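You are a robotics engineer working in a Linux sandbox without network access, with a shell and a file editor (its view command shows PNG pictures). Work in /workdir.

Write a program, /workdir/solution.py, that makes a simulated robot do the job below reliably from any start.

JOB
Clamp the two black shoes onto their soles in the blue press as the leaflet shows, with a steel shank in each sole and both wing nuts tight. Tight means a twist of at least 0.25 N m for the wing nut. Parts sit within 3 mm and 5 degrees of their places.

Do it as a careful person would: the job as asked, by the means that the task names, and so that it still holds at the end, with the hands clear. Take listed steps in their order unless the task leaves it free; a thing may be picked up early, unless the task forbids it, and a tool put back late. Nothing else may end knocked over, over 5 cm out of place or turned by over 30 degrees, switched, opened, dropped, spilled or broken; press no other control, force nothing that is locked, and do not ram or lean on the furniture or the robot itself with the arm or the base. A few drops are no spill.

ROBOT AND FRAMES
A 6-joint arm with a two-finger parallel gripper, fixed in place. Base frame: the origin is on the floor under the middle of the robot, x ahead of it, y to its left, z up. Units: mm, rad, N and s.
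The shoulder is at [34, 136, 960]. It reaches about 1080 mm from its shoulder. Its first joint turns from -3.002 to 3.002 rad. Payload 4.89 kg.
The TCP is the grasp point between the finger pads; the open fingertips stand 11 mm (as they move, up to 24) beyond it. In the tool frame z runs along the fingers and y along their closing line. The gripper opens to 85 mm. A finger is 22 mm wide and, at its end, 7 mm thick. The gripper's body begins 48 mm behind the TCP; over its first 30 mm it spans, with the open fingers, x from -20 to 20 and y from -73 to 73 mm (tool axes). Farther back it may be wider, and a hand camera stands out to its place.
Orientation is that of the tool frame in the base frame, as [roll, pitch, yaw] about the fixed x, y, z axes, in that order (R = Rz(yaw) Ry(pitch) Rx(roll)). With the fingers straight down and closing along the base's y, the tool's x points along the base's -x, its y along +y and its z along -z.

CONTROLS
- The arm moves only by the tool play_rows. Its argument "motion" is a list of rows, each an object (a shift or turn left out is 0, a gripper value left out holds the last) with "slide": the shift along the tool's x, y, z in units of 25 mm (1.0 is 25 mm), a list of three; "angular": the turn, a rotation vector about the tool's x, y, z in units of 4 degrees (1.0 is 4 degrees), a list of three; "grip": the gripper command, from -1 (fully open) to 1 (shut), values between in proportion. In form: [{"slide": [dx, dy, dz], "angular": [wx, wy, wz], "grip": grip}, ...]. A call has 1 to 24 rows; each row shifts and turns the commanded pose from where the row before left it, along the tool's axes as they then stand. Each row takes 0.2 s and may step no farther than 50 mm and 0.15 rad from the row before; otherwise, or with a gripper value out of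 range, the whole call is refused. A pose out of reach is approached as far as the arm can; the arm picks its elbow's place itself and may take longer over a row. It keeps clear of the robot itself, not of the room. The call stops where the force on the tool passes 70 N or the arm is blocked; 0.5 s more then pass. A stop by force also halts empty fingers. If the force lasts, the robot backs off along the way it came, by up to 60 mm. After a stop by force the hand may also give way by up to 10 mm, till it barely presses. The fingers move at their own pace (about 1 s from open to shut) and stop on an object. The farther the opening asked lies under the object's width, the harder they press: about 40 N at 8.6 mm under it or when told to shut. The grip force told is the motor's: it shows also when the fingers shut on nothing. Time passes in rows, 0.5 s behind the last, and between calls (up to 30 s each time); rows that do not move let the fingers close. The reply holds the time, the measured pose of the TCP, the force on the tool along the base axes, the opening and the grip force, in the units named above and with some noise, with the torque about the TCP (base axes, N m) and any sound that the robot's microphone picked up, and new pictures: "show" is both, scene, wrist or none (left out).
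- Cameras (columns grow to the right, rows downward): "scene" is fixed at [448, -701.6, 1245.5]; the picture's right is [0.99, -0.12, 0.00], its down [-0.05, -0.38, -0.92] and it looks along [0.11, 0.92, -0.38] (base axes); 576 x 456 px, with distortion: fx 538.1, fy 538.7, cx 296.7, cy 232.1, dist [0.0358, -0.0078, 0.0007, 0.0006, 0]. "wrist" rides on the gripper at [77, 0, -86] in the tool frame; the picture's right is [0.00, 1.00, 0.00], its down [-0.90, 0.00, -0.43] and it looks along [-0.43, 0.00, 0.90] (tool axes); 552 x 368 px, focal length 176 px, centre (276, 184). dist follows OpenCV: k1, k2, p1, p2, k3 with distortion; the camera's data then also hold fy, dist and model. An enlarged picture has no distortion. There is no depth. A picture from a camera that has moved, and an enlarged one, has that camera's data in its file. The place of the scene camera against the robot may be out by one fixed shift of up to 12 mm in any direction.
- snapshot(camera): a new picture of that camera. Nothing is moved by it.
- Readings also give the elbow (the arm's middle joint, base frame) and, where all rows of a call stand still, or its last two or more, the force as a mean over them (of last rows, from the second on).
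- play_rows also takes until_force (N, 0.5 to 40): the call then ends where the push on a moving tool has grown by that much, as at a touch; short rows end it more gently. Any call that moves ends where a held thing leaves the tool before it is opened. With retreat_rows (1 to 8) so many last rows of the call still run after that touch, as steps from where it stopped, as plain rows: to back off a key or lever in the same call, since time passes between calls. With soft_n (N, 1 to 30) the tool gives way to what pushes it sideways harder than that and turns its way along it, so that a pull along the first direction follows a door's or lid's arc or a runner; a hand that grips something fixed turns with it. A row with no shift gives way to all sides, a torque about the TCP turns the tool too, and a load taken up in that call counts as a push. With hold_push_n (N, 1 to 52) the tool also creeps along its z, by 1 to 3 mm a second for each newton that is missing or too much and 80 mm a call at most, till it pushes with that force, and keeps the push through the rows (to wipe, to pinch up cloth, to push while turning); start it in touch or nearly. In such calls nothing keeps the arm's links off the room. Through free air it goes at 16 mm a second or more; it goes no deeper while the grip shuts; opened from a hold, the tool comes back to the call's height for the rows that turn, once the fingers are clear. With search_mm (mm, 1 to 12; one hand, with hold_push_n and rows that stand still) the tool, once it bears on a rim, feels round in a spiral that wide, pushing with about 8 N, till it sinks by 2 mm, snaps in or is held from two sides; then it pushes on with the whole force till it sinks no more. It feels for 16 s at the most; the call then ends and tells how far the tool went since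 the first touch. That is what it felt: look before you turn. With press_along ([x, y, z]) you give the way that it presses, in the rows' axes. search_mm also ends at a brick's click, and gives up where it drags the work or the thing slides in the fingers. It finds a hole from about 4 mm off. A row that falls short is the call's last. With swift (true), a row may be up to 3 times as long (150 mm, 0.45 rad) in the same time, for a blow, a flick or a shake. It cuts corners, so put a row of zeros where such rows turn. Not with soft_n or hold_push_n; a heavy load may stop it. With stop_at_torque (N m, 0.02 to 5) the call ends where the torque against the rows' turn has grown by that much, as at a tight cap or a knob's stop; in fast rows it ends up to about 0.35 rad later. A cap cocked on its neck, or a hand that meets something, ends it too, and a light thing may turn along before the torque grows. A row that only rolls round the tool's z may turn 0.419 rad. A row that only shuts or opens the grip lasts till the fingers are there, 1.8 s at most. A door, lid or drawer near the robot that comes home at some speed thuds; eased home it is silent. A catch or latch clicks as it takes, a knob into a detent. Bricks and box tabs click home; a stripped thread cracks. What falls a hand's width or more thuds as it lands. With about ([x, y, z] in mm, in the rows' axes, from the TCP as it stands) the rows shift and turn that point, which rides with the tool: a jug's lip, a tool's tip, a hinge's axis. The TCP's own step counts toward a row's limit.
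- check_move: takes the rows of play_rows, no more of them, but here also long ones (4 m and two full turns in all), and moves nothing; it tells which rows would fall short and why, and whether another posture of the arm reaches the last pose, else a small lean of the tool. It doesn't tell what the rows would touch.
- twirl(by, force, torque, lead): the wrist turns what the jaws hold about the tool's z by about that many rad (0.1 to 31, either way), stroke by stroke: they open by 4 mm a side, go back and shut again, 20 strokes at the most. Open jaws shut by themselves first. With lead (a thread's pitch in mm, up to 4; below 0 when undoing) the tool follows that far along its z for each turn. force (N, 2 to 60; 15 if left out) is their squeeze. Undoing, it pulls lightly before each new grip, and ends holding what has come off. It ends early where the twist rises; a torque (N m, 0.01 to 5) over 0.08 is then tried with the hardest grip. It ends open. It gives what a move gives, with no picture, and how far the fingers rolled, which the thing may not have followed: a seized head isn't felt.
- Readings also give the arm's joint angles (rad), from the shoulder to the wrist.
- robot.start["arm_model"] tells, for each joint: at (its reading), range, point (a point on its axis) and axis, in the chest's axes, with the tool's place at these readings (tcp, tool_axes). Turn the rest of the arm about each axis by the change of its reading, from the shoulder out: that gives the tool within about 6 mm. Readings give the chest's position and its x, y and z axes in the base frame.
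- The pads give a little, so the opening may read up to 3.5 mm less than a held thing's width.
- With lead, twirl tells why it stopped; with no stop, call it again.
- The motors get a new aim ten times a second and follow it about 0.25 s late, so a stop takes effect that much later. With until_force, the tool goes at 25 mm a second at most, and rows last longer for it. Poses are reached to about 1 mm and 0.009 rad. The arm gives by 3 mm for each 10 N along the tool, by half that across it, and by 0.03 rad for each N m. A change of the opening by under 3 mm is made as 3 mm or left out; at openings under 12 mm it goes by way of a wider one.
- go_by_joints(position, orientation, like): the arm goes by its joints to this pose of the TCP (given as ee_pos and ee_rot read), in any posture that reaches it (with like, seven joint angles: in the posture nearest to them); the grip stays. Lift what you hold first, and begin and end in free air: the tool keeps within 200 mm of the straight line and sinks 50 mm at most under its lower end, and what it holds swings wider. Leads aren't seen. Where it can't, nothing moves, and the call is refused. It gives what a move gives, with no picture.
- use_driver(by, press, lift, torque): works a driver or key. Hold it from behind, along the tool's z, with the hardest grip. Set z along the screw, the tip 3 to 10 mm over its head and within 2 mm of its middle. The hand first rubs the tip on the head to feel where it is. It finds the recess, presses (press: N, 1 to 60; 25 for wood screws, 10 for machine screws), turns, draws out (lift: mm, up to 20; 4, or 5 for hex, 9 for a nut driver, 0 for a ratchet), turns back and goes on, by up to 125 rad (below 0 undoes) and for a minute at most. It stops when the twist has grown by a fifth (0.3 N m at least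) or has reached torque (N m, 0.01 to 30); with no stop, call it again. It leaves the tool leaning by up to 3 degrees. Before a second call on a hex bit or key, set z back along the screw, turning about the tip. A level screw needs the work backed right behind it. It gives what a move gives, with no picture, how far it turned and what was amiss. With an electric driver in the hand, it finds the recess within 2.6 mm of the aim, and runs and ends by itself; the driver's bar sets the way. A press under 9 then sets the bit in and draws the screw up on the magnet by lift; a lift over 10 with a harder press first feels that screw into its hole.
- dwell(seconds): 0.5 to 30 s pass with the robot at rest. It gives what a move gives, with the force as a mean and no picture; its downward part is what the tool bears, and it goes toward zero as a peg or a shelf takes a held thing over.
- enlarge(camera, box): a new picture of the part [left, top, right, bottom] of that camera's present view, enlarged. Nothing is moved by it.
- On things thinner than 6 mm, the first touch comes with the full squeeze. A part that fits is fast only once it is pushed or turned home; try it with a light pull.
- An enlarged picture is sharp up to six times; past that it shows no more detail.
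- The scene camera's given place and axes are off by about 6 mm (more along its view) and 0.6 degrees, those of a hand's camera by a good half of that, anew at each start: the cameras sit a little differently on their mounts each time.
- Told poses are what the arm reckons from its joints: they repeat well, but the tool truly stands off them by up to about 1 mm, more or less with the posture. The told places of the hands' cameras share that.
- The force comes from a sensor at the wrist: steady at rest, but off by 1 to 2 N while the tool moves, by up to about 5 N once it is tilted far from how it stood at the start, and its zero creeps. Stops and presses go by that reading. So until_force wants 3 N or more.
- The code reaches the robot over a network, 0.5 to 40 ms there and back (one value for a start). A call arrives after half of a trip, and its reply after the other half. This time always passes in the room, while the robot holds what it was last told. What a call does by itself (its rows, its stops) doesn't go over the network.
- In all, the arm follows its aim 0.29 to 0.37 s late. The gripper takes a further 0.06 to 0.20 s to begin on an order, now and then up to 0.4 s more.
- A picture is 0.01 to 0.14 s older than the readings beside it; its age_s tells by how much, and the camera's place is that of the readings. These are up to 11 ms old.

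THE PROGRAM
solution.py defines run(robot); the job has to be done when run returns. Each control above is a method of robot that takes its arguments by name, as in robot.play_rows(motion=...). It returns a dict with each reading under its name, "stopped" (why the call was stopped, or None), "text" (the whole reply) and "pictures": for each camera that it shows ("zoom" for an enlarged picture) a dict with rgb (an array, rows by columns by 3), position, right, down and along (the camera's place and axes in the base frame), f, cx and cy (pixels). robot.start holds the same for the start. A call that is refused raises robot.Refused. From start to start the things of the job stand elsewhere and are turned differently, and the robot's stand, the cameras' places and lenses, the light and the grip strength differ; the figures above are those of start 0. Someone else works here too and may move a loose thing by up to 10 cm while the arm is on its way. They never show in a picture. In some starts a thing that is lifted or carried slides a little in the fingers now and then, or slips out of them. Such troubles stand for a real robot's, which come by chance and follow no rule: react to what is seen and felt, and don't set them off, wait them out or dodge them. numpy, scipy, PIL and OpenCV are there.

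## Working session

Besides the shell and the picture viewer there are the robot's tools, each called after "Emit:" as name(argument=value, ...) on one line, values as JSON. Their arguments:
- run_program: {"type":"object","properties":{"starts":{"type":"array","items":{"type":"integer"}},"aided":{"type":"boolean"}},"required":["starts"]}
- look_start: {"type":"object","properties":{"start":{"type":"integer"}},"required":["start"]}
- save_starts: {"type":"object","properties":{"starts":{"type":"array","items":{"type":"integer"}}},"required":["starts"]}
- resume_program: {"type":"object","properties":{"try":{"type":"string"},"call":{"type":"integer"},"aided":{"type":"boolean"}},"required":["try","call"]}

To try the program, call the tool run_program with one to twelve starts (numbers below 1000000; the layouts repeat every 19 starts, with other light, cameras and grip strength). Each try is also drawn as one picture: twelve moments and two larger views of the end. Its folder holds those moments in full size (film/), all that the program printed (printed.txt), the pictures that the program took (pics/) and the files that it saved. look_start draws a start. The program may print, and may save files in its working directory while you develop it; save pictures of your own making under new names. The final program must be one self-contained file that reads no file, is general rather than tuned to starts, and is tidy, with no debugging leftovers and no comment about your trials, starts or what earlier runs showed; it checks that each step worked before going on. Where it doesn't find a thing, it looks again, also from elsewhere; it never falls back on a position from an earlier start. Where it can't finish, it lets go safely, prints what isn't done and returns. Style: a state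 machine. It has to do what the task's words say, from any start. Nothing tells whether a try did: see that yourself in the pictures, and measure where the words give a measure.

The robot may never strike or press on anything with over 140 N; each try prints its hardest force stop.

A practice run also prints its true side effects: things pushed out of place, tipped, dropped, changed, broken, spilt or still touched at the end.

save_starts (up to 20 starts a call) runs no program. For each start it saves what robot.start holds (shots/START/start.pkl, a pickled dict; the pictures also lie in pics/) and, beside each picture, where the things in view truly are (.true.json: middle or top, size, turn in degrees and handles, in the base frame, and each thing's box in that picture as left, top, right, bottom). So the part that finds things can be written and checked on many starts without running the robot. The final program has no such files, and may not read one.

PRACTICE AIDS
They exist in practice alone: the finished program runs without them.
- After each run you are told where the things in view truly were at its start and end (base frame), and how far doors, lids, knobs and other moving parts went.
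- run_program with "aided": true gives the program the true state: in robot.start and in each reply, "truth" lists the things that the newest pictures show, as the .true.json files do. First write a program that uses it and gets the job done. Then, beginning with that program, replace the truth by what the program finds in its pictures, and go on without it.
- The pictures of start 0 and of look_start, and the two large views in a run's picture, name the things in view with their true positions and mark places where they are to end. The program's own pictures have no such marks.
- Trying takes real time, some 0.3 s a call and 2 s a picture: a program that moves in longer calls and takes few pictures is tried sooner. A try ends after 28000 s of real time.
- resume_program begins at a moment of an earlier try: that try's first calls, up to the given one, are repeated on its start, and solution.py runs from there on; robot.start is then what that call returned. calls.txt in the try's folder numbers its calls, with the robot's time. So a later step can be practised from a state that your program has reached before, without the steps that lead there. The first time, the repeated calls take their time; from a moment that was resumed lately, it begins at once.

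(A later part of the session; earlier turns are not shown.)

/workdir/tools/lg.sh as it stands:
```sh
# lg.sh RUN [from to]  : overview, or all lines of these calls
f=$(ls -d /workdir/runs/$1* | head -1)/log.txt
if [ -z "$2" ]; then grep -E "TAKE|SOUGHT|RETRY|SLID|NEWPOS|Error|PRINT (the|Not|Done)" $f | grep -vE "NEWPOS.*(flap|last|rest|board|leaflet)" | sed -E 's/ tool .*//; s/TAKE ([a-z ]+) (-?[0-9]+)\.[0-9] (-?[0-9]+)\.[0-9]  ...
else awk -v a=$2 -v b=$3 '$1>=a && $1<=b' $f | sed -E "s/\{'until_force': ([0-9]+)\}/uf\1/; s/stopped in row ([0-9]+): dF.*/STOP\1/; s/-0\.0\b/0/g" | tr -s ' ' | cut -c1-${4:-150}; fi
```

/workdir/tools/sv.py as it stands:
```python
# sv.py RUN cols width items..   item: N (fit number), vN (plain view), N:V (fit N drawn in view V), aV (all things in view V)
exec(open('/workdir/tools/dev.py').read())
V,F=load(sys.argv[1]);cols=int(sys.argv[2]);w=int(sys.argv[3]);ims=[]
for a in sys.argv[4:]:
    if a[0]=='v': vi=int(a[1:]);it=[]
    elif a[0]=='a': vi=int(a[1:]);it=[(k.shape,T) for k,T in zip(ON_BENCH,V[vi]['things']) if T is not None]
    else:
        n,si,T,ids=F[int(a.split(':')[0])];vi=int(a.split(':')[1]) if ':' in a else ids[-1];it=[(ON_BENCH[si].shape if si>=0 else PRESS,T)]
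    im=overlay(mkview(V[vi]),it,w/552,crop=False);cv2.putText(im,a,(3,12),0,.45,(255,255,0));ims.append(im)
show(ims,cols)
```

```bash
cd /workdir && cat src/e_vision.py src/f_bench.py
```

```text
# ---------------------------------------------------------------- seeing

OPPONENT = np.array([[0.33, 0.33, 0.33], [0.7, -0.7, 0.0], [0.35, 0.35, -0.7]], np.float32)


def sample(image, pixels, smooth=cv2.INTER_LINEAR):
    """The image's values at an array of pixel positions; zero outside."""
    pixels = np.asarray(pixels, np.float32)
    grid = np.clip(pixels.reshape(-1, pixels.shape[-2], 2), -99, 9999)
    return cv2.remap(image, grid, None, smooth).reshape(pixels.shape[:-1] + image.shape[2:])


def edge_field(rgb, blur):
    """The squared colour gradient, as a vector at twice the gradient's angle."""
    colour = cv2.GaussianBlur(rgb @ OPPONENT.T, (0, 0), blur)
    gx = cv2.Scharr(colour, -1, 1, 0, scale=1 / 32)
    gy = cv2.Scharr(colour, -1, 0, 1, scale=1 / 32)
    return np.dstack([(gx * gx - gy * gy).sum(axis=2), (2 * gx * gy).sum(axis=2)])


def faint_level(rgb):
    """The squared gradient at which an edge counts half."""
    return (1.2 + 0.018 * cv2.GaussianBlur(rgb.mean(axis=2), (0, 0), 3)) ** 2


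def tint_of(levels):
    return levels[..., :2] - levels[..., 1:]


def doubled(normals):
    x, y = normals[..., 0], normals[..., 1]
    return np.stack([x * x - y * y, 2 * x * y], axis=-1)


def told_pose(picture):
    pose = shift(*picture["position"])
    axes = np.c_[picture["right"], picture["down"], picture["along"]]
    pose[:3, :3] = Rotation.from_matrix(axes).as_matrix()
    return pose


class View:
    """A picture with its camera's pose, and the things that may hide others in it."""

    def __init__(self, picture, pose, white=(0.0, 0.0), blockers=()):
        self.rgb = np.asarray(picture["rgb"], np.float32)
        self.size = np.array(self.rgb.shape[1::-1])
        self.focal = picture["f"]
        self.centre = np.array([picture["cx"], picture["cy"]]) - 0.5
        self.pose, self.white, self.blockers = pose, np.array(white), blockers
        self.levels = np.log(cv2.GaussianBlur(self.rgb, (0, 0), 0.8) + 6)
        self.likeness, self.plan, self.hits = map(functools.cache, (self.likeness, self.plan, self.hits))
        self.field = edge_field(self.rgb, 0.6)
        self.faint = faint_level(self.rgb)

    @property
    def eye(self):
        return self.pose[:3, 3]

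    def likeness(self, tints, grown=1):
        """For each pixel, from 0 to 1, how well it fits one of the colours, with sheen and glare."""
        best = np.full(self.faint.shape, 0.0 if tints else 1.0, np.float32)
        sheens = [0.72 * np.array(tint) for tint in tints if max(tint) > 0.5]
        for tint in [*tints, *sheens]:
            red, green = self.white + tint
            expected = np.minimum(self.levels[..., 2:] + np.float32([red + green, green, 0]), np.log(259))
            error = tint_of(self.levels - expected) / ([0.04, 0.06] + 0.1 * np.abs(tint))
            best = np.maximum(best, np.exp(-0.5 * np.sum(error ** 2, axis=2)), dtype=np.float32)
        return cv2.dilate(np.minimum(1.5 * best, 1), np.ones((grown, grown)))

    def plan(self, cell):
        """The part of the bench that lies well in view."""
        corners = self.on_level(rectangle(0, self.size[0], 0, self.size[1]), 0)[:, :2]
        low = np.max([corners.min(axis=0), self.eye[:2] - [360, 230], [BENCH_FRONT - 10, -680]], axis=0)
        high = np.min([corners.max(axis=0), self.eye[:2] + [360, 230], [BENCH_BACK, BENCH_SIDE]], axis=0)
        return Plan(self, low, np.maximum(high, low + 50), cell)

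    def hits(self, kind, levels):
        """Rough scores and poses for things of that kind, lying ready or fallen onto one of the levels."""
        plan, likeness = self.plan(kind.cell), self.likeness(kind.shape.tints)
        postures = [*kind.postures, *(shift(z=level) @ fallen for level in levels
                                      for fallen in kind.landings + kind.leanings)]
        return [(score * (0.4 + 0.6 * sample(likeness, self.project(apply(pose, kind.shape.skin))).mean()), pose)
                for posture in postures for score, pose in plan.candidates(kind.shape, posture, kind.period)[:20]]

    def colour_match(self, shape, pose, others):
        """How well each point of the thing's skin that shows has its colours."""
        skin = apply(pose, shape.skin)
        return sample(self.likeness(shape.tints), self.project(skin))[self.shows(skin, others)]

    def pixels(self, local):
        return local[..., :2] / np.maximum(local[..., 2:], 1) * self.focal + self.centre

    def project(self, points):
        return self.pixels(apply(inv(self.pose), points))

    def on_level(self, pixels, z):
        rays = np.c_[(pixels - self.centre) / self.focal, np.ones(len(pixels))] @ self.pose[:3, :3].T
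        return self.eye + rays * (z - self.eye[2]) / np.minimum(rays[:, 2:], -0.2)

    def shows(self, points, others=()):
        pixels = self.project(points)
        shown = np.all((pixels > 3) & (pixels < self.size - 4), axis=1)
        rays = unit(points - self.eye)
        for shape, pose in [*self.blockers, *others]:
            back, toward = inv(pose), apply(pose, shape.ball[0]) - self.eye
            near = shown & (toward @ toward - (rays @ toward) ** 2 < shape.ball[1] ** 2)
            if shape.hiding and near.any():
                shown[near] = ~shape.hides(apply(back, self.eye), apply(back, points[near]), -0.3)
        return shown

    def edges_of(self, shape, pose, others=()):
        edges, outline = shape.seen_from(apply(inv(pose), self.eye))
        shown = self.shows(apply(pose, edges[:, 0]), others)
        return edges[shown], outline[shown]

    def trace(self, edges, in_camera):
        """Where the edges lie in the picture, and their normals there."""
        pixels = self.pixels(apply(in_camera, edges[:, 0]))
        tangents = unit(self.pixels(apply(in_camera, edges[:, 0] + edges[:, 1])) - pixels)
        return pixels, tangents[:, ::-1] * [1, -1]

    def crossings(self, pixels, normals, reach, tints=()):
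        """Offsets along the normals at which the picture has edges, their strengths, and
        from 0 to 1 how credible each is as an edge of a thing of these colours."""
        steps = np.arange(-np.ceil(reach) - 1, np.ceil(reach) + 1.1, 0.5)
        spots = pixels[:, None] + steps[:, None] * normals[:, None]
        power = np.maximum(np.einsum("nkj,nj->nk", sample(self.field, spots, cv2.INTER_CUBIC), doubled(normals)), 0)
        before, here, after = power[:, :-2], power[:, 1:-1], power[:, 2:]
        offsets = steps[1:-1] + 0.25 * np.clip((after - before) / (2 * here - before - after + 1e-6), -1, 1)
        peaks = here * (here > before) * (here >= after) / np.maximum(sample(self.faint, pixels), 1)[:, None]
        credit = peaks / (1 + peaks) * (0.3 + 0.7 * sample(self.likeness(tints, 5), spots[:, 1:-1]))
        best = np.argsort(-peaks * credit, axis=1)[:, :4]
        return [np.take_along_axis(values, best, 1) for values in (offsets, np.sqrt(peaks), credit)]


def match_edges(sights, place, spread, reach, start=None, tints=()):
    """Finds the parameters at which model edges lie on the pictures' edges.

    sights is a list of (view, edges); place(parameters) gives the model's pose in each view's
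    camera; spread is the expected size of each parameter, and reach how far (mm) to look.
    Returns the parameters and, for each view, how well each edge point is borne out."""
    spread = np.asarray(spread, float)
    free = np.flatnonzero(spread)
    values = np.zeros(len(spread)) if start is None else np.array(start, float)
    support = []
    for share in (1, 0.7, 0.5, 0.3, 0.15, 0, 0):
        poses = place(values)
        varied = [place(values + 1e-3 * spread * (np.arange(len(spread)) == k)) for k in free]
        blocks = []
        for index, (view, edges) in enumerate(sights):
            pixels, normals = view.trace(edges, poses[index])
            scale = view.focal / max(np.linalg.norm(apply(poses[index], edges[:, 0].mean(axis=0))), 1)
            width = max(0.8, 0.25 * scale, min(0.5 * reach * scale * share, 20))
            slopes = [np.sum((view.pixels(apply(v[index], edges[:, 0])) - pixels) * normals, axis=1)
                      for v in varied]
            offsets, strengths, credit = view.crossings(pixels, normals, 2.5 * width, tints)
            blocks.append((1e3 * np.array(slopes).T / width, offsets / width, strengths, credit))
        slopes, offsets, strengths, credit = map(np.concatenate, zip(*blocks))
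        appeal = credit * np.sqrt(strengths)
        step = np.zeros(len(free))
        for _ in range(4):
            weights = appeal * np.exp(-0.5 * (offsets - (slopes @ step)[:, None]) ** 2)
            weights /= weights.sum(axis=1, keepdims=True) + 0.3
            weights *= min(1.0, 40.0 * len(sights) / len(weights))
            normal = (slopes.T * weights.sum(axis=1)) @ slopes + 0.25 * np.eye(len(free))
            pull = slopes.T @ (weights * offsets).sum(axis=1) - 0.25 * values[free] / spread[free]
            step = np.linalg.solve(normal, pull)
        values[free] += step * spread[free]
        near = np.exp(-0.25 * (offsets - (slopes @ step)[:, None]) ** 2)
        borne = (near * credit).max(axis=1)
        support = np.split(borne, np.cumsum([len(edges) for _, edges in sights])[:-1])
    return values, support


def rarity(normals):
    """Weights under which a long thing's few end points count about as much as its sides."""
    leverage = np.sum(normals @ np.linalg.inv(normals.T @ normals + 4 * np.eye(2)) * normals, axis=1) ** 0.8
    return leverage / leverage.mean()


def spread_of(xy, z, tilt, yaw):
    return np.r_[xy, xy, z, np.radians([tilt, tilt, yaw])]


def align(shape, pose, views, spread, reach, others=(), frame=None, start=None):
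    """Refines a pose in the views. Returns it with a score from 0 to 1.

    The spread holds along and about the axes of the frame: by default the bench's, at the thing."""
    frame = shift(*pose[:3, 3]) if frame is None else frame
    in_frame = inv(frame) @ pose
    delta, score = np.zeros(6) if start is None else start, 0.0

    def moved(values):
        return frame @ shift(*values[:3]) @ spin(values[3:]) @ in_frame

    for distance in (reach, min(reach, 1.0)):
        sights = [(view, *view.edges_of(shape, moved(delta), others)) for view in views]
        sights = [sight for sight in sights if len(sight[1]) >= 12]
        if not sights:
            return pose, 0.0
        cameras = [inv(view.pose) for view, _, _ in sights]
        delta, support = match_edges([sight[:2] for sight in sights], lambda values: cameras @ moved(values),
                                     spread, distance, delta, shape.tints)
        weights = np.concatenate([rarity(view.trace(edges, camera @ moved(delta))[1]) * np.where(outline, 1.0, 0.5)
                                  for camera, (view, edges, outline) in zip(cameras, sights)])
        score = np.concatenate(support) @ weights / (weights.sum() + 3)
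    return moved(delta), score


class Plan:
    """A view redrawn as if taken straight down, for finding things anywhere in it.

    For each of a set of edge directions it holds how strong such an edge is near each cell."""

    DIRECTIONS, TILE = 12, 40

    def __init__(self, view, low, high, cell):
        self.view, self.cell, self.low = view, cell, np.array(low, float)
        xs, ys = (np.arange(a, b, cell / 2) for a, b in zip(low, high))
        points = np.dstack([*np.meshgrid(xs, ys), np.zeros((len(ys), len(xs)))])
        pixels = view.project(points)
        rgb = sample(cv2.GaussianBlur(view.rgb, (0, 0), 0.2 * cell * view.focal / view.eye[2]), pixels)
        inside = np.all((pixels > 1) & (pixels < view.size - 2), axis=2).astype(np.uint8)
        field = edge_field(rgb, 0.6) * cv2.erode(inside, np.ones((5, 5)))[..., None]
        power = np.linalg.norm(field, axis=2) + 1e-6
        strength = power / (power + 2 * faint_level(rgb) + 0.5 * cv2.blur(power, (13, 13)))
        maps = []
        for angle in np.arange(self.DIRECTIONS) * 2 * np.pi / self.DIRECTIONS:
            agreement = np.maximum(field @ np.float32([np.cos(angle), np.sin(angle)]) / power, 0) ** 4
            near = cv2.GaussianBlur(cv2.dilate(strength * agreement, np.ones((3, 3))), (0, 0), 0.9)
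            maps.append((255 * near[::2, ::2]).astype(np.uint8))
        self.border = int(260 / cell)
        maps = np.pad(maps, ((0, 0), *[(self.border, self.border + self.TILE)] * 2))
        self.windows = np.lib.stride_tricks.sliding_window_view(maps, (self.TILE, self.TILE), (1, 2))
        self.tiles = [(x, y) for y in range(0, len(ys) // 2, self.TILE) for x in range(0, len(xs) // 2, self.TILE)
                      if inside[2 * y:2 * (y + self.TILE), 2 * x:2 * (x + self.TILE)].mean() > 0.1]

    def candidates(self, shape, posture, period):
        """Scores and poses at which the shape, lying in that posture, may be."""
        edges = shape.edges @ posture[:3, :3].T
        edges[:, 0] += posture[:3, 3]
        order = np.random.default_rng(0).permutation(len(edges))
        edges, creased = edges[order], shape.creased[order]
        radius = np.linalg.norm(edges[:, 0, :2], axis=1).max()
        yaws = np.arange(0, max(period, 1), np.degrees(1.8 * self.cell / radius))
        turns = Rotation.from_euler("z", yaws[:, None], degrees=True).as_matrix()
        eye = self.view.eye
        shrink = 1 - np.median(edges[creased, 0, 2]) / eye[2]
        found = []
        for tile in self.tiles:
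            middle = self.low + (np.array(tile) + self.TILE // 2) * self.cell
            origin = np.r_[eye[:2] + (middle - eye[:2]) * shrink, 0]
            eyes = (eye - origin) @ turns
            facing = [eyes @ edges[:, k].T > np.sum(edges[:, k] * edges[:, 0], axis=1) for k in (2, 3)]
            shown = (facing[0] != facing[1]) | (facing[0] & creased)
            picked = np.argsort(~shown, axis=1, kind="stable")[:, :min(96, shown.sum(axis=1).min())]
            ends = [(edges[picked, 0] + k * edges[picked, 1]) @ turns.transpose(0, 2, 1) + origin - eye
                    for k in (0, 1)]
            start, end = (eye[:2] - rays[..., :2] * eye[2] / rays[..., 2:] for rays in ends)
            angles = np.arctan2(*(end - start).transpose(2, 0, 1)) * -1
            direction = np.round(angles * self.DIRECTIONS / np.pi).astype(int) % self.DIRECTIONS
            cells = np.round((start - self.low) / self.cell).astype(int) + self.border - self.TILE // 2
            cells = np.clip(cells, 0, np.array(self.windows.shape[2:0:-1]) - 1)
            scores = self.windows[direction, cells[..., 1], cells[..., 0]].sum(axis=1, dtype=np.uint16)
            best = scores.max(axis=0)
            peaks = np.argwhere(best == cv2.dilate(best, np.ones((5, 5))))
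            for y, x in peaks[np.argsort(best[tuple(peaks.T)])[-4:]]:
                place = origin[:2] + (np.array([x, y]) - self.TILE // 2) * self.cell * shrink
                found.append((best[y, x] / 255 / picked.shape[1],
                              flat(*place, 0, yaws[scores[:, y, x].argmax()]) @ posture))
        return sorted(found, key=lambda hit: -hit[0])


def find_press(view, low, high):
    """The press's pose on a bench top near the level 0, and its score."""
    hits = Plan(view, low, high, 4).candidates(PRESS, np.eye(4), 360)
    fits = [align(PRESS, pose, [view], spread_of(10, 10, 0.01, 4), 10) for _, pose in hits[:5]]
    return max(fits, key=lambda fit: fit[1], default=(None, 0.0))


def calibrate(pictures, tools, mount, press):
    """Fits the camera's pose on the tool and the press's pose to pictures of the press and
    the open fingers, taken at these tool poses. Returns both and the worst picture's score."""
    count = len(pictures)
    views = [View(picture, tool @ mount) for picture, tool in zip(pictures, tools)]
    sights = [(view, view.edges_of(PRESS, press)[0]) for view in views]
    sights += [(view, finger_edges()) for view in views]
    spread = np.r_[spread_of(4, 4, 0.4, 0.4), spread_of(10, 10, 0, 2), [0.3] * 3 * count]

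    def place(values):
        camera = nudged(mount, values[:6])
        slack = values[12:].reshape(count, 3)
        return [inv(shift(*off) @ tool @ camera) @ nudged(press, values[6:12])
                for off, tool in zip(slack, tools)] + [inv(camera)] * count

    values = None
    for used, reach in ((count, 16), (count, 4), (2 * count, 5), (2 * count, 1)):
        values, support = match_edges(sights[:used], place, spread, reach, values)
    return nudged(mount, values[:6]), nudged(press, values[6:12]), min(np.mean(s) for s in support)


# ---------------------------------------------------------------- what lies on the bench

# The scores from which a thing counts as found: in a survey, and where it is expected.
SEEN, SEEN_AGAIN = 0.5, 0.38


def best_fit(fits):
    return max(fits, key=lambda fit: fit[1], default=(None, 0.0))


def grounded(shape, pose):
    """The pose raised or lowered until the shape touches the bench top."""
    return shift(z=-apply(pose, shape.points)[:, 2].min()) @ pose


class Kind:
    """A kind of loose thing, the postures in which it lies ready, and the rolls and leans with which it may land.
    Upright on the bench top, it stands at the slope.

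    It looks the same after a turn by period about its z, and much the same after the flips; cell is the
    size of its details, and wobble how many degrees it may lean out of a posture. In a close search, other
    things' edges score less than sure for it."""

    def __init__(self, name, shape, postures=(np.eye(4),), period=360, cell=4.0, wobble=1.0, side=0,
                 flips=(), rolls=(0,), slope=0.0, leans=(), sure=0.44):
        self.name, self.shape, self.side, self.flips, self.sure = name, shape, side, flips, sure
        self.postures, self.period, self.cell, self.wobble = postures, period, cell, wobble
        self.landings = [grounded(shape, turn(EX, roll) if roll else turn(EY, slope)) for roll in rolls]
        self.leanings = [grounded(shape, turn(EY, lean)) for lean in leans]

    def fit(self, pose, views, others, reach, wobble=0.3):
        """The pose refined in the nearest views, and a score for its edges and colours."""
        views = [view for view in views if view.shows(apply(pose, self.shape.skin)).mean() > 0.3]
        views = sorted(views, key=lambda view: np.linalg.norm(view.eye - pose[:3, 3]))[:3]
        yaw = np.degrees(reach / self.shape.ball[1]) if self.period else 0
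        pose, score = align(self.shape, pose, views, spread_of(reach, reach, wobble, yaw), reach, others)
        sunk = -apply(pose, self.shape.points)[:, 2].min()
        if sunk > 1.5:
            pose, raised = align(self.shape, shift(z=sunk) @ pose, views, spread_of(reach, 0, 0, yaw), reach, others)
            score = max(raised, score - 0.01 * sunk)
        matches = [view.colour_match(self.shape, pose, others) for view in views]
        in_sight = max(map(len, matches), default=0) / len(self.shape.skin)
        if in_sight == 0:
            return pose, 0.0
        return pose, score * min(1.0, 0.4 + 1.2 * in_sight) * min(1.0, 0.55 + 0.5 * np.concatenate(matches).mean())

    def settle(self, pose, views, others):
        """Refines a pose that is nearly right; it stays level unless it is seen to lean."""
        leaning, leaning_score = self.fit(pose, views, others, 2, max(1.5, self.wobble / 2))
        up = leaning[:3, :3] @ self.resting(leaning, self.postures)[2, :3]
        if up[2] > np.cos(np.radians(1 + self.wobble)):
            level, score = self.fit(nudged(leaning, np.r_[0, 0, 0, np.cross(up, EZ)]), views, others, 1.5, 0)
            if score > leaning_score - 0.03:
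                return level, score
        return leaning, leaning_score

    def polish(self, pose, views, others, flips=(), wobble=0.0):
        """The best fit from several places and leans around a pose."""
        wobble, length = max(wobble, self.wobble), self.shape.ball[1]
        starts = [shift(z=z) @ pose for z in (0, -5, 5)] + [pose @ shift(x) for x in (-10, 10) if length > 30]
        pose, score = best_fit(self.fit(start, views, others, 4) for start in starts)
        pose, score = best_fit([(pose, score), *(self.fit(pose @ flip, views, others, 4) for flip in flips)])
        leans = [0 * EX, *(sign * pose[:3, axis] for sign in (1, -1) for axis in range(3) if abs(pose[2, axis]) < 0.7)]
        leaning, leaning_score = best_fit(
            self.fit(nudged(pose, np.r_[0, 0, 0, np.radians(1.3 * wobble) * lean]), views, others, 3, wobble)
            for lean in (leans if wobble > 3 else leans[:1]))
        return (leaning, leaning_score) if leaning_score > score + 0.012 else (pose, score)

    def search(self, views, others, levels=(), guesses=()):
        """The likeliest pose anywhere in the views, and its score. With levels, the thing may have fallen."""
        def taken(pose):
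            skin = apply(pose, self.shape.skin)
            depths = {self.shape: 5, ROOM: 1}
            return any(np.mean(shape.distance(apply(inv(at), skin)) < depths.get(shape, -4)) > 0.25
                       for shape, at in others)

        def possible(pose):
            borne = apply(pose, self.shape.points)[:, 2].min() < 25 or clearance([(self.shape, pose)], others, 9) < 9
            return borne and not taken(pose) and (self not in STEEL or abs(pose[2, 2]) > 0.6)

        tried, most = [], 24 if levels else 10
        for _, pose in sorted((hit for view in views for hit in view.hits(self, levels)), key=lambda hit: -hit[0]):
            if len(tried) < most and not any(self.offset(pose, other) < 4 for other in tried) and possible(pose):
                tried.append(pose)
        fits = [self.fit(pose, views, others, 6) for pose in [*tried, *guesses]]
        fits = sorted((fit for fit in fits if possible(fit[0])), key=lambda fit: -fit[1])
        fits = [self.polish(pose, views, others, self.flips, 10 * bool(levels))
                for pose, score in fits[:most // 5] if score > 0.25]
        return best_fit(fit for fit in fits if possible(fit[0]))

    def resting(self, pose, postures=()):
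        """Of these postures and those in which the thing lies on the bench top, the nearest to the pose."""
        return max([*postures, *self.landings], key=lambda posture: pose[2, :3] @ posture[2, :3])

    def twins(self, pose):
        """The poses in which the thing looks the same as in this one."""
        return [pose @ turn(EZ, yaw) for yaw in range(0, 360, self.period or 30)]

    def offset(self, a, b):
        return np.linalg.norm(apply(a, self.shape.skin) - apply(b, self.shape.skin), axis=1).mean()


BEAM = Kind("beam", beam_shape(), [shift(z=9)], 180, rolls=(0, 90))
SHOES = {side: Kind("shoe", shoe_shape(side), side=side, rolls=(0, 118, -110)) for side in (1, -1)}
SOLES = {side: Kind("sole", sole_shape(side), side=side) for side in (1, -1)}
BOARD = Kind("board", board_shape(), flips=[turn(EZ, 180)])
REST = Kind("rest", rest_shape(), cell=2.5, flips=[turn(EZ, 180), flat(12, 0, 0, 180)])
SHANK = Kind("shank", shank_shape(), [shift(z=2), shift(z=18)], 180, 2.5, leans=(-18, 18), sure=0.78)
WASHER = Kind("washer", washer_shape(), [shift(z=2), shift(z=18)], 0, 2.5, sure=0.5)
NUT = Kind("wing nut", nut_shape(), [shift(z=2)], 180, 1.5, 6.0, rolls=(0, 90, -90, 127, -127))
SADDLE = Kind("saddle", saddle_shape(),
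              [shift(z=13) @ turn(EX, 90), shift(z=13) @ turn(EX, -90), shift(z=37),
               shift(z=18) @ turn(EY, -10.7), shift(z=31) @ turn(EX, 180)], 360, 2.5, 6.0, rolls=(0, 90, -90, 180), slope=-10.7,
              flips=[shift(*SADDLE_BAR) @ turn(axis, 180) @ shift(*-SADDLE_BAR) for axis in (EX, EY, EZ)])
STEEL = (SHANK, WASHER)
ON_BENCH = [BEAM, *SHOES.values(), *SOLES.values(), BOARD, BOARD, SHANK, SHANK, WASHER, WASHER,
            NUT, NUT, SADDLE, SADDLE, REST, REST]
```

```bash
cd /workdir && bash tools/lg.sh 031_start225 0 160 220
```

```text
 0 == CALIBRATE cpu 0 
 2 PRINT press 0.826650753037152
 15 PRINT press 0.8449859292149162
 15 PRINT press 0.6755749917574018
 15 == SURVEY cpu 3 
 36 #0 search beam v [6] -5.0 175.8 10.0 0.2 0.0 0 s=0.81 | err [-0.6 -0.8 0.7] 0.1 tilt 0
 36 #1 search shoe v [6] 90.6 370.4 0.1 0.6 0.1 -0.5 s=0.80 | err [ 0.1 -0.7 0.4] 0.5 tilt 0
 36 #2 search shoe v [6] 66.0 -369.7 0.6 0.0 -0.2 -1.3 s=0.78 | err [-0.3 -0.5 0.8] -0.2 tilt 0
 36 #3 search sole v [6] 65.3 257.8 1.3 -0.8 -0.3 0 s=0.80 | err [-0.4 -0.5 0.9] 0.0 tilt 0
 36 #4 search sole v [6] 64.3 -257.0 -0.1 0.7 -0.3 -0.1 s=0.81 | err [-0.7 0.5 -0.5] 0.0 tilt 0
 36 #5 search board v [6] -99.4 324.6 0.6 0.7 -0.4 -90.0 s=0.73 | err [-1.3 -1.2 0.3] 0.1 tilt 0
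 36 #6 search board v [6] -115.3 -295.0 0.8 0.7 0 -89.8 s=0.69 | err [ -17.3 -620.9 0.6] 0.3 tilt 0
 36 #7 search shank v [6] -98.7 390.7 18.7 1.0 0.1 89.9 s=0.92 | err [-0.6 -1.7 0.6] 0.0 tilt 0
 36 #8 search shank v [6] -114.4 -228.9 19.3 0.8 0.0 90.3 s=0.91 | err [ 0.2 -0.4 1.1] 0.4 tilt 0
 36 #9 search washer v [6] -98.8 306.9 19.5 -0.2 0.2 0 s=0.92 | err [-0.5 -0.7 1.2] 0.0 tilt 0
 36 #10 search washer v [6] -114.7 -312.8 19.2 -0.2 0.2 0 s=0.91 | err [-0.7 -0.2 1. ] 0.0 tilt 0
 36 #11 search wing nut v [6] -5.4 -300.3 0.3 0.1 0.2 0.4 s=0.79 | err [-0.9 0.4 -0.3] 0.5 tilt 0
 36 #12 search wing nut v [6] -148.8 372.8 -0.1 0.3 0.3 78.9 s=0.68 | err [-1.1 -1.2 -0.6] 1.0 tilt 0
 36 #13 search saddle v [6] 73.1 489.5 36.9 0.5 -0.2 7.4 s=0.80 | err [-0.8 -1. -0.2] -0.5 tilt 0
 36 #14 search saddle v [6] 170.2 -489.2 11.6 89.3 -0.3 -13.5 s=0.74 | err [-0.6 -0.2 -0.6] 0.6 tilt 90
 36 #15 search rest v [6] 25.8 -447.5 1.1 -0.2 0.0 0.1 s=0.82 | err [ -43.5 -937.8 0.6] -7.8 tilt 0
 36 #16 search rest v [6] 68.1 488.3 0.9 -0.4 -0.1 7.4 s=0.76 | err [-1.2 -1.2 0.5] -0.6 tilt 0
 36 == SEARCH cpu 39 
 36 == CHECK cpu 39 
 36 == CHOOSE cpu 39 
 36 == FETCH cpu 39 
 36 TAKE sole 65.3 257.8 1.3 -0.8 -0.3 0 tool 23.4 260.5 25.0 -0.9 -24.3 3.3 w 59.6 cpu 39
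 39 #18 settle sole v [7] 64.7 258.0 0.6 0 0 -0.1 s=0.82 | err [-1. -0.4 0.2] 0.0 tilt 0
 40 play -5.0 260.4 89.3 -1.1 -24.2 3.3 w 71.3 ff 0.0 F [-0.6 -0.3 1.4] M [0.02, 0.02, 0.02] 
 41 play uf10 11.9 259.5 47.2 0.1 -23.9 2.8 w 71.3 ff 0.0 F [-0.8 -0.4 1.4] M [0.05, -0.04, 0.02] 
 43 #19 settle sole v [8] 64.6 258.1 0.4 0.0 0 -0.1 s=0.80 | err [-1.1 -0.3 0. ] 0.0 tilt 0
 44 play uf6 22.5 260.1 24.2 0.1 -23.8 2.7 w 71.3 ff 0.0 F [-0.7 -0.7 1.3] M [0.07, -0.03, 0.03] 
 46 #20 settle sole v [9] 64.7 258.1 0.2 0.0 0 0 s=0.79 | err [-1.1 -0.3 -0.1] 0.1 tilt 0
 47 play 22.0 260.4 24.8 0.1 -24.0 2.8 w 50.5 ff 25.8 F [-0.7 -0.6 3.5] M [-0.01, -0.31, 0.1] 
 50 #21 SLID 0.81 1.0 [-0.9 0.0 0.5 -0.4 0 0.4] sole v [10] 65.4 258.5 29.0 0.2 0.2 0.4 s=0.72 | err [-1. 0.8 -0.4] 0.5 tilt 0
 50 == PLACE cpu 40 0.0 50.0 22.1 0.0 0.0 0.0 tool -41.8 52.4 46.1 0.0 -24.0 3.0
 53 #22 held 0.78 0.5 [0 0 0.2 -0.4 0.0 0.2] sole v [11] 0.1 50.1 63.0 0 0.1 0.1 s=0.74 | err [-1. 0.2 -0.4] 0.2 tilt 0
 54 play uf10 -43.2 52.3 65.1 -0.2 -23.9 2.6 w 50.5 ff 25.4 F [-0.8 -0.6 0.2] M [0.08, -0.02, 0.05] 
 64 #23 held 0.80 0.5 [0.0 0 0.1 -0.2 0.1 0.1] sole v [12] 0.8 49.3 36.3 0.2 -0.1 0.2 s=0.75 | err [-1. 0.1 -0. ] 0.3 tilt 0
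 65 play uf7 -43.8 51.3 46.9 0.0 -24.2 2.6 w 50.5 ff 25.1 F [-1.7 -0.6 1.3] M [0.08, -0.11, 0.05] STOP9
 66 play -43.8 51.3 46.9 0.0 -24.2 2.6 w 59.9 ff 0.0 F [-1. -0.4 1.1] M [0.04, -0.06, 0.02] 
 67 play -43.7 51.4 47.0 -0.5 -24.1 2.8 w 70.7 ff 0.0 F [-0.9 -0.5 0.8] M [0.06, -0.08, 0.02] 
 69 == CHECK cpu 41 
 73 play 39.8 -80.8 184.3 0.4 0.3 -0.2 w 84.8 ff 0.0 F [-1.3 -0.6 0.2] M [0.06, -0.16, -0.01] 
 75 #25 settle sole v [14] -0.3 49.1 21.9 0.0 0 -0.1 s=0.82 | err [-1.3 -0.8 -0.5] 0.0 tilt 0
 75 == CHOOSE cpu 41 
 75 == CHOOSE cpu 41 
 75 == FETCH cpu 46 
 75 TAKE sole 64.3 -257.0 -0.1 0.7 -0.3 -0.1 tool 49.2 -260.9 20.9 0.7 -0.3 -0.6 w 59.6 cpu 46
 78 #27 settle sole v [15] 63.7 -257.2 0.5 0.0 0.0 0.0 s=0.85 | err [-1.3 0.4 0.1] 0.1 tilt 0
 79 play 49.0 -262.1 91.4 0.6 -0.3 -0.7 w 70.7 ff 0.1 F [-0.8 0.3 0.4] M [-0.03, -0.1, 0.01] 
 80 play uf10 48.5 -260.9 47.3 0.2 -0.1 -0.7 w 70.7 ff 0.1 F [-0.5 0.2 0.1] M [-0.03, -0.07, 0] 
 82 #28 settle sole v [16] 63.7 -257.1 0.5 0.0 0.0 0 s=0.84 | err [-1.3 0.5 0.1] 0.1 tilt 0
 83 play uf6 49.1 -260.1 21.2 0.2 -0.1 -0.7 w 70.7 ff 0.1 F [-0.8 0.1 0.7] M [-0.01, -0.11, -0.01] 
 85 #29 settle sole v [17] 63.8 -257.0 0.4 0 0.0 0.0 s=0.83 | err [-1.1 0.6 0. ] 0.1 tilt 0
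 86 play 49.1 -260.3 23.2 0.3 -0.2 -0.8 w 55.1 ff 26.7 F [-1. 0.3 3.3] M [0.17, -0.06, -0.06] 
 89 #30 SLID 0.73 3.5 [-2.1 -0.2 4.7 0.0 -1.1 0.3] sole v [18] 66.0 -256.9 24.2 -0.1 -0.6 -1.1 s=0.38 | err [-1.9 0.7 -4.1] 1.0 tilt 1
 89 == PLACE cpu 48 60.0 260.0 0.0 0.0 0.0 0.0 tool 45.0 256.3 21.2 0 0 -0.5
 92 play uf7 45.0 256.3 24.1 -0.1 -0.5 -0.4 w 51.3 ff 27.1 F [-0.7 -0.1 0.6] M [-0.01, -0.12, -0.01] STOP12
 93 play 45.3 256.5 24.4 -0.1 0 -0.4 w 60.8 ff 0.3 F [-1.1 0.1 0.8] M [0, -0.06, -0.01] 
 94 play 45.3 256.3 24.5 -0.1 0.2 -0.3 w 70.7 ff 0.1 F [-0.9 -0.2 0.5] M [-0.04, -0.08, 0.02] 
 95 NEWPOS right gum cup sole [ 70. 269.1 34.2] 4 5
 96 NEWPOS right gum cup sole [ 70. 269.1 79.2] 4 5
 96 == CHECK cpu 49 
 99 NEWPOS right gum cup sole [124.2 142.4 170.2] 4 5
 99 NEWPOS leaflet [237.9 -11.2 134.2] -92 1
100 NEWPOS right gum cup sole [125. 148.8 175.2] 4 5
100 play 100.0 129.7 184.5 0.1 0 -0.1 w 84.8 ff 0.0 F [-1.7 0.1 -0.2] M [-0.04, -0.12, 0.0] 
102 #31 polish sole v [20] 60.2 261.1 0.1 0.0 0.1 4.3 s=0.13 | err [ -64.8 112.9 -169.3] 0.4 tilt 5
102 #32 settle sole v [20] 60.4 261.1 1.8 0 0 4.3 s=0.13 | err [ -64.6 112.9 -167.6] 0.4 tilt 5
102 RETRY the sole is not where it should be
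102 PRINT CHECK: the sole is not where it should be
102 == RECOVER cpu 50 
104 NEWPOS right gum cup sole [125. 148.8 190.2] 4 5
104 == SEARCH cpu 50 
105 NEWPOS right gum cup sole [ 84. 209.7 250.2] 4 5
108 NEWPOS right gum cup sole [ 84.9 350.4 250.2] 4 5
110 #33 search sole v [22] 1.4 51.6 17.9 -0.4 -4.8 -5.7 s=0.68 | err [-0.1 3. -4.5] -5.6 tilt 0
111 NEWPOS right gum cup sole [ 56.3 131.2 190.2] 4 5
114 NEWPOS right gum cup sole [ 56.2 11. 190.2] 4 4
116 #34 search sole v [24] 3.8 49.1 16.3 0.1 -0.3 -2.7 s=0.35 | err [ 2.8 0.4 -6.1] -2.7 tilt 0
116 SOUGHT sole [ 60 260 0] true ([1, 49, 28], 0) NOT FOUND
116 == CHECK cpu 56 
116 == CHOOSE cpu 56 
116 == SURVEY cpu 56 
117 NEWPOS right gum cup sole [ 79.6 -431.7 265.2] 4 4
120 NEWPOS right gum cup sole [ 79.1 -281. 266.2] 4 3
123 NEWPOS right gum cup sole [ 79.3 -131.1 266.2] 4 3
126 NEWPOS right gum cup sole [ 79.5 18.8 266.2] 3 3
129 NEWPOS right gum cup sole [ 79. 169.4 265.2] 3 3
132 NEWPOS right gum cup sole [ 78.5 318.6 265.2] 3 4
135 NEWPOS right gum cup sole [ 78.8 468.5 264.2] 2 4
137 #35 search sole v [31] -0.1 46.4 22.6 0.0 -0.2 -2.5 s=0.45 | err [-1.2 -2.3 0.2] -2.4 tilt 0
137 == SEARCH cpu 63 
138 NEWPOS press saddle [ 69.6 493.2 37.2] 0 0
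138 NEWPOS right gum cup sole [ 40.6 488.3 74.2] 26 0
143 #36 search sole v [33] 1.2 51.2 16.2 -6.5 -4.3 -5.7 s=0.64 | err [-0.2 3.2 -6.3] -5.6 tilt 0
149 #37 search sole v [35] 0.5 50.2 23.1 -5.1 0.2 -5.0 s=0.56 | err [-0.4 2. 0.6] -4.9 tilt 0
149 SOUGHT sole [ 0 46 23] true ([1, 49, 28], 0) found 5 | err [-0.4 2. 0.6] -4.9 
149 == CHECK cpu 73 
149 == CHOOSE cpu 73 
149 == FETCH cpu 73 
149 TAKE sole 0.5 50.2 23.1 -5.1 0.2 -5.0 tool -80.9 59.3 46.3 -5.2 -11.8 -3.9 w 59.6 cpu 73
152 #38 polish sole v [36] -0.1 52.6 22.4 -5.2 -0.2 -5.8 s=0.50 | err [-1. 4.4 -0.1] -5.7 tilt 0
152 #39 settle sole v [36] 0.4 52.4 21.8 -5.7 -0.4 -5.7 s=0.50 | err [-0.6 4.3 -0.6] -5.6 tilt 0
153 play -94.7 66.3 114.6 -5.1 -11.8 -3.9 w 71.3 ff 0.0 F [-0.7 -0.6 0.2] M [0.05, -0.08, 0.02] 
154 play uf10 -86.0 65.2 68.3 -5.8 -12.5 -4.7 w 71.3 ff 0.0 F [-1.2 0.1 0.2] M [-0.04, -0.16, 0.02] 
156 #40 settle sole v [37] 1.8 52.5 20.8 -4.5 -0.5 -6.0 s=0.49 | err [ 0.8 4.2 -1.6] -5.9 tilt 0
157 play uf6 -80.6 63.2 47.0 -4.9 -12.6 -5.0 w 71.3 ff 0.0 F [-1.8 0.6 3.3] M [-0.04, -0.08, -0.01] STOP10
157 RETRY something is in the way to the sole
157 PRINT FETCH: something is in the way to the sole
157 == RECOVER cpu 74 
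160 == SEARCH cpu 74 
```

```bash
cd /workdir && python3 tools/sv.py 031_start225 3 520 v17 v18 v19 v20 v21 v22 && cat src/b_arm.py
```

```text
# ---------------------------------------------------------------- the arm

FULL_OPENING = 85.0


def fingertip(opening):
    """How far the fingertips stand beyond the TCP at this opening."""
    return np.sqrt(57.5 ** 2 - (opening / 2 - 5.6) ** 2) - 33.0


class Kinematics:
    """The arm's chain, from robot.start["arm_model"], in the base frame."""

    SPARE = np.array([0.1, 0.1, 0.25, 0.1, 0.1, 0.1])

    def __init__(self, start):
        model = start["arm_model"]
        chest = shift(*start["chest position"])
        chest[:3, :3] = np.array(start["chest axes"]).T
        self.zero = np.array(model["at"])
        self.limits = np.array(model["range"])
        self.joints = np.flatnonzero(self.limits[:, 1] > self.limits[:, 0])
        self.points = apply(chest, model["point"])
        self.axes = unit(np.array(model["axis"]) @ chest[:3, :3].T)
        tool = shift(*model["tcp"])
        tool[:3, :3] = Rotation.from_matrix(np.array(model["tool_axes"]).T).as_matrix()
        self.tool = chest @ tool

    def forward(self, angles):
        """The tool's pose, and a point on each joint's axis with that axis."""
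        chain, points, axes = np.eye(4), [], []
        for j in self.joints:
            points.append(apply(chain, self.points[j]))
            axes.append(chain[:3, :3] @ self.axes[j])
            link = spin(self.axes[j] * (angles[j] - self.zero[j]))
            link[:3, 3] = self.points[j] - link[:3, :3] @ self.points[j]
            chain = chain @ link
        return chain @ self.tool, np.array(points), np.array(axes)

    def solve(self, goal):
        """Joint angles that reach the goal with room to spare, the elbow up, or None."""
        angles = self.zero.copy()
        there, here = (pose[:3, 3] - self.points[0] for pose in (goal, self.tool))
        angles[0] += np.arctan2(np.cross(here, there)[2], here[:2] @ there[:2])
        angles[-1] += np.radians(yaw_of(inv(self.forward(angles)[0]) @ goal))
        for _ in range(14):
            tool, points, axes = self.forward(angles)
            error = difference(tool, goal) * [1, 1, 1, 300, 300, 300]
            if np.linalg.norm(error) < 1:
                angles[-1] = wrap(angles[-1], 2 * np.pi)
                low, high = self.limits[self.joints].T
                moving = angles[self.joints]
                inside = np.all((moving > low + self.SPARE) & (moving < high - self.SPARE))
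                wrist_bent = np.linalg.norm(np.cross(axes[3], axes[5])) > 0.45
                return angles if inside and wrist_bent else None
            jacobian = np.c_[np.cross(axes, tool[:3, 3] - points), 300 * axes].T
            step = np.linalg.solve(jacobian.T @ jacobian + 25 * np.eye(6), jacobian.T @ error)
            angles[self.joints] += step * min(1.0, 0.5 / np.abs(step).max())
        return None


class Arm:
    """Moves the tool to poses in the bench frame and keeps the newest readings.

    Rows add to the arm's aim, about which the measured pose scatters, so the aim is
    followed with a Kalman filter."""

    SCATTER = np.diag(np.r_[[0.35] * 3, [0.003] * 3] ** 2)

    def __init__(self, robot):
        self.robot = robot
        self.kinematics = Kinematics(robot.start)
        self.frame = np.eye(4)
        self.reading = robot.start
        self.aim, self.doubt = self.pose, self.SCATTER

    @property
    def pose(self):
        told = shift(*self.reading["ee_pos"])
        told[:3, :3] = Rotation.from_euler("xyz", self.reading["ee_rot"]).as_matrix()
        return inv(self.frame) @ told

    @property
    def angles(self):
        return np.array(self.reading["joint angles"])

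    @property
    def opening(self):
        return self.reading["width"]

    @property
    def force(self):
        told = self.reading.get("mean force", self.reading["contact_force"])
        return np.array(told) @ self.frame[:3, :3]

    @property
    def torque(self):
        return np.array(self.reading["torque"]) @ self.frame[:3, :3]

    def reach(self, pose):
        """The last joint's angle and the hand's and wrist's bodies at a pose, or None if it is out of reach."""
        angles = self.kinematics.solve(self.frame @ pose)
        if angles is None:
            return None
        elbow, first, second = apply(inv(self.frame), self.kinematics.forward(angles)[1][2:5])
        third = apply(pose, EZ * apply(inv(pose), second))
        links = [pointing(first, elbow), pointing(first, second), pointing(second, third)]
        return angles[-1], [(PALM, pose), *((LINK, link) for link in links)]

    def set_frame(self, frame):
        self.frame, self.aim = frame, inv(frame) @ self.frame @ self.aim

    def play(self, rows, aim, **options):
        """Plays rows that lead to the aim. Returns why the arm stopped early, or None."""
        self.reading = self.robot.play_rows(motion=rows, **options)
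        stopped = self.reading["stopped"]
        distance, angle = apart(aim, self.pose)
        if stopped or "hold_push_n" in options or distance > 8 or angle > 2:
            self.aim, self.doubt = self.pose, 9 * self.SCATTER
            return stopped or (None if "hold_push_n" in options else "fell short")
        lever = np.eye(6)
        lever[:3, 3:] = np.cross(aim[:3, 3] - self.aim[:3, 3], np.eye(3))
        doubt = lever @ self.doubt @ lever.T + 0.02 * self.SCATTER
        if max(apart(aim, self.aim)) > 2:
            gain = doubt @ np.linalg.inv(doubt + self.SCATTER)
            aim, doubt = nudged(aim, gain @ difference(aim, self.pose)), doubt - gain @ doubt
        self.aim, self.doubt = aim, doubt + self.SCATTER * (distance > 1.8)
        return None

    def move(self, *poses, step=45.0, turn_step=0.14, opening=None, **options):
        """Straight moves through the poses. Returns why the arm stopped early, or None."""
        stations = list(subdivide(self.aim, poses, step, turn_step))
        for first in range(0, len(stations), 24):
            batch = stations[first:first + 24]
            rows = rows_through(self.aim, batch)
            if opening is not None:
                rows[0]["grip"] = grip_value(opening)
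            stopped = self.play(rows, batch[-1], **options)
            if stopped:
                return stopped
        return None

    def grip(self, opening):
        self.play([{"grip": grip_value(opening)}, {}, {}], self.aim)

    def rest(self):
        self.play([{}, {}, {}], self.aim)


def rows_through(here, poses):
    steps = [inv(a) @ b for a, b in zip([here, *poses], poses)]
    return [{"slide": np.round(step[:3, 3] / 25, 6).tolist(),
             "angular": np.round(np.degrees(rotvec_of(step)) / 4, 6).tolist()} for step in steps]


def grip_value(opening):
    return float(np.clip(1 - 2 * opening / FULL_OPENING, -1, 1))


def subdivide(here, poses, step, turn_step):
    for goal in poses:
        delta = difference(here, goal)
        count = int(max(1, np.ceil(np.linalg.norm(delta[:3]) / step),
                        np.ceil(np.linalg.norm(delta[3:]) / min(turn_step, 0.5))))
        for k in range(1, count + 1):
            yield nudged(here, delta * k / count)
        here = goal
```

View /workdir/v/a.png

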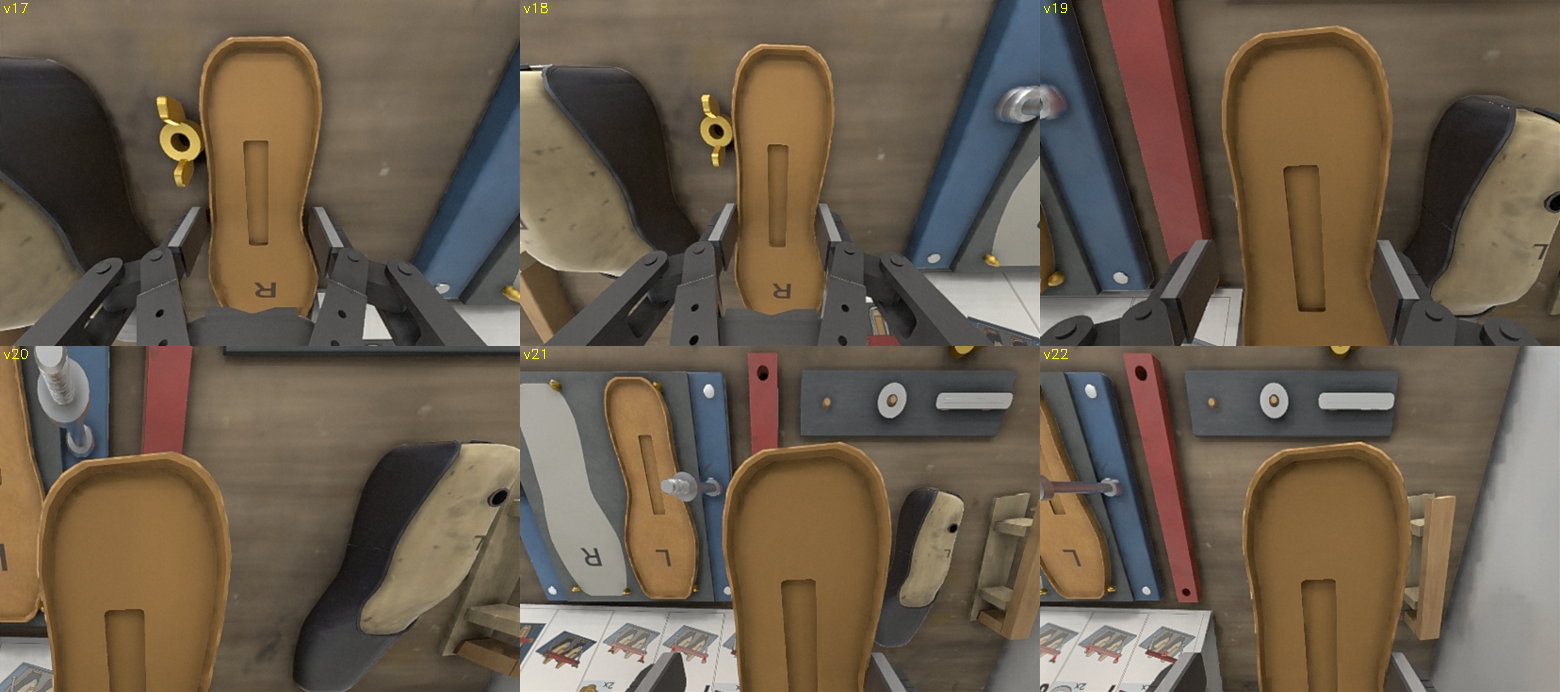

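```bash
cd /workdir; cat tools/lg.sh; ls runs | tail -50 | tr '\n' ' '
```

```text
# lg.sh RUN [from to]  : overview, or all lines of these calls
f=$(ls -d /workdir/runs/$1* | head -1)/log.txt
if [ -z "$2" ]; then grep -E "TAKE|SOUGHT|RETRY|SLID|NEWPOS|Error|PRINT (the|Not|Done)" $f | grep -vE "NEWPOS.*(flap|last|rest|board|leaflet)" | sed -E 's/ tool .*//; s/TAKE ([a-z ]+) (-?[0-9]+)\.[0-9] (-?[0-9]+)\.[0-9] (-?[0-9]+).*/TAKE \1 \2 \3 \4/; s/ v \[.*s=/ s=/; s/; the commanded.*//' | cut -c1-120 | tr -s ' ' | tr '\n' ';'; echo
else awk -v a=$2 -v b=$3 '$1>=a && $1<=b' $f | sed -E "s/\{'until_force': ([0-9]+)\}/uf\1/; s/stopped in row ([0-9]+): dF.*/STOP\1/; s/-0\.0\b/0/g" | tr -s ' ' | cut -c1-${4:-150}; fi
026_start104 026_start105 026_start108 026_start95 026_start97 026_start98 026_start99 027_start114 027_start115 027_start117 027_start120 027_start121 027_start124 027_start125 027_start126 027_start128 027_start129 027_start131 027_start132 028_start200 028_start201 028_start202 028_start203 028_start204 028_start205 028_start206 028_start207 029_start200 029_start201 029_start205 030_start209 030_start210 030_start211 030_start212 030_start213 030_start214 030_start215 030_start216 030_start217 030_start218 031_start219 031_start220 031_start221 031_start222 031_start223 031_start224 031_start225 031_start226 031_start227 031_start237 
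```

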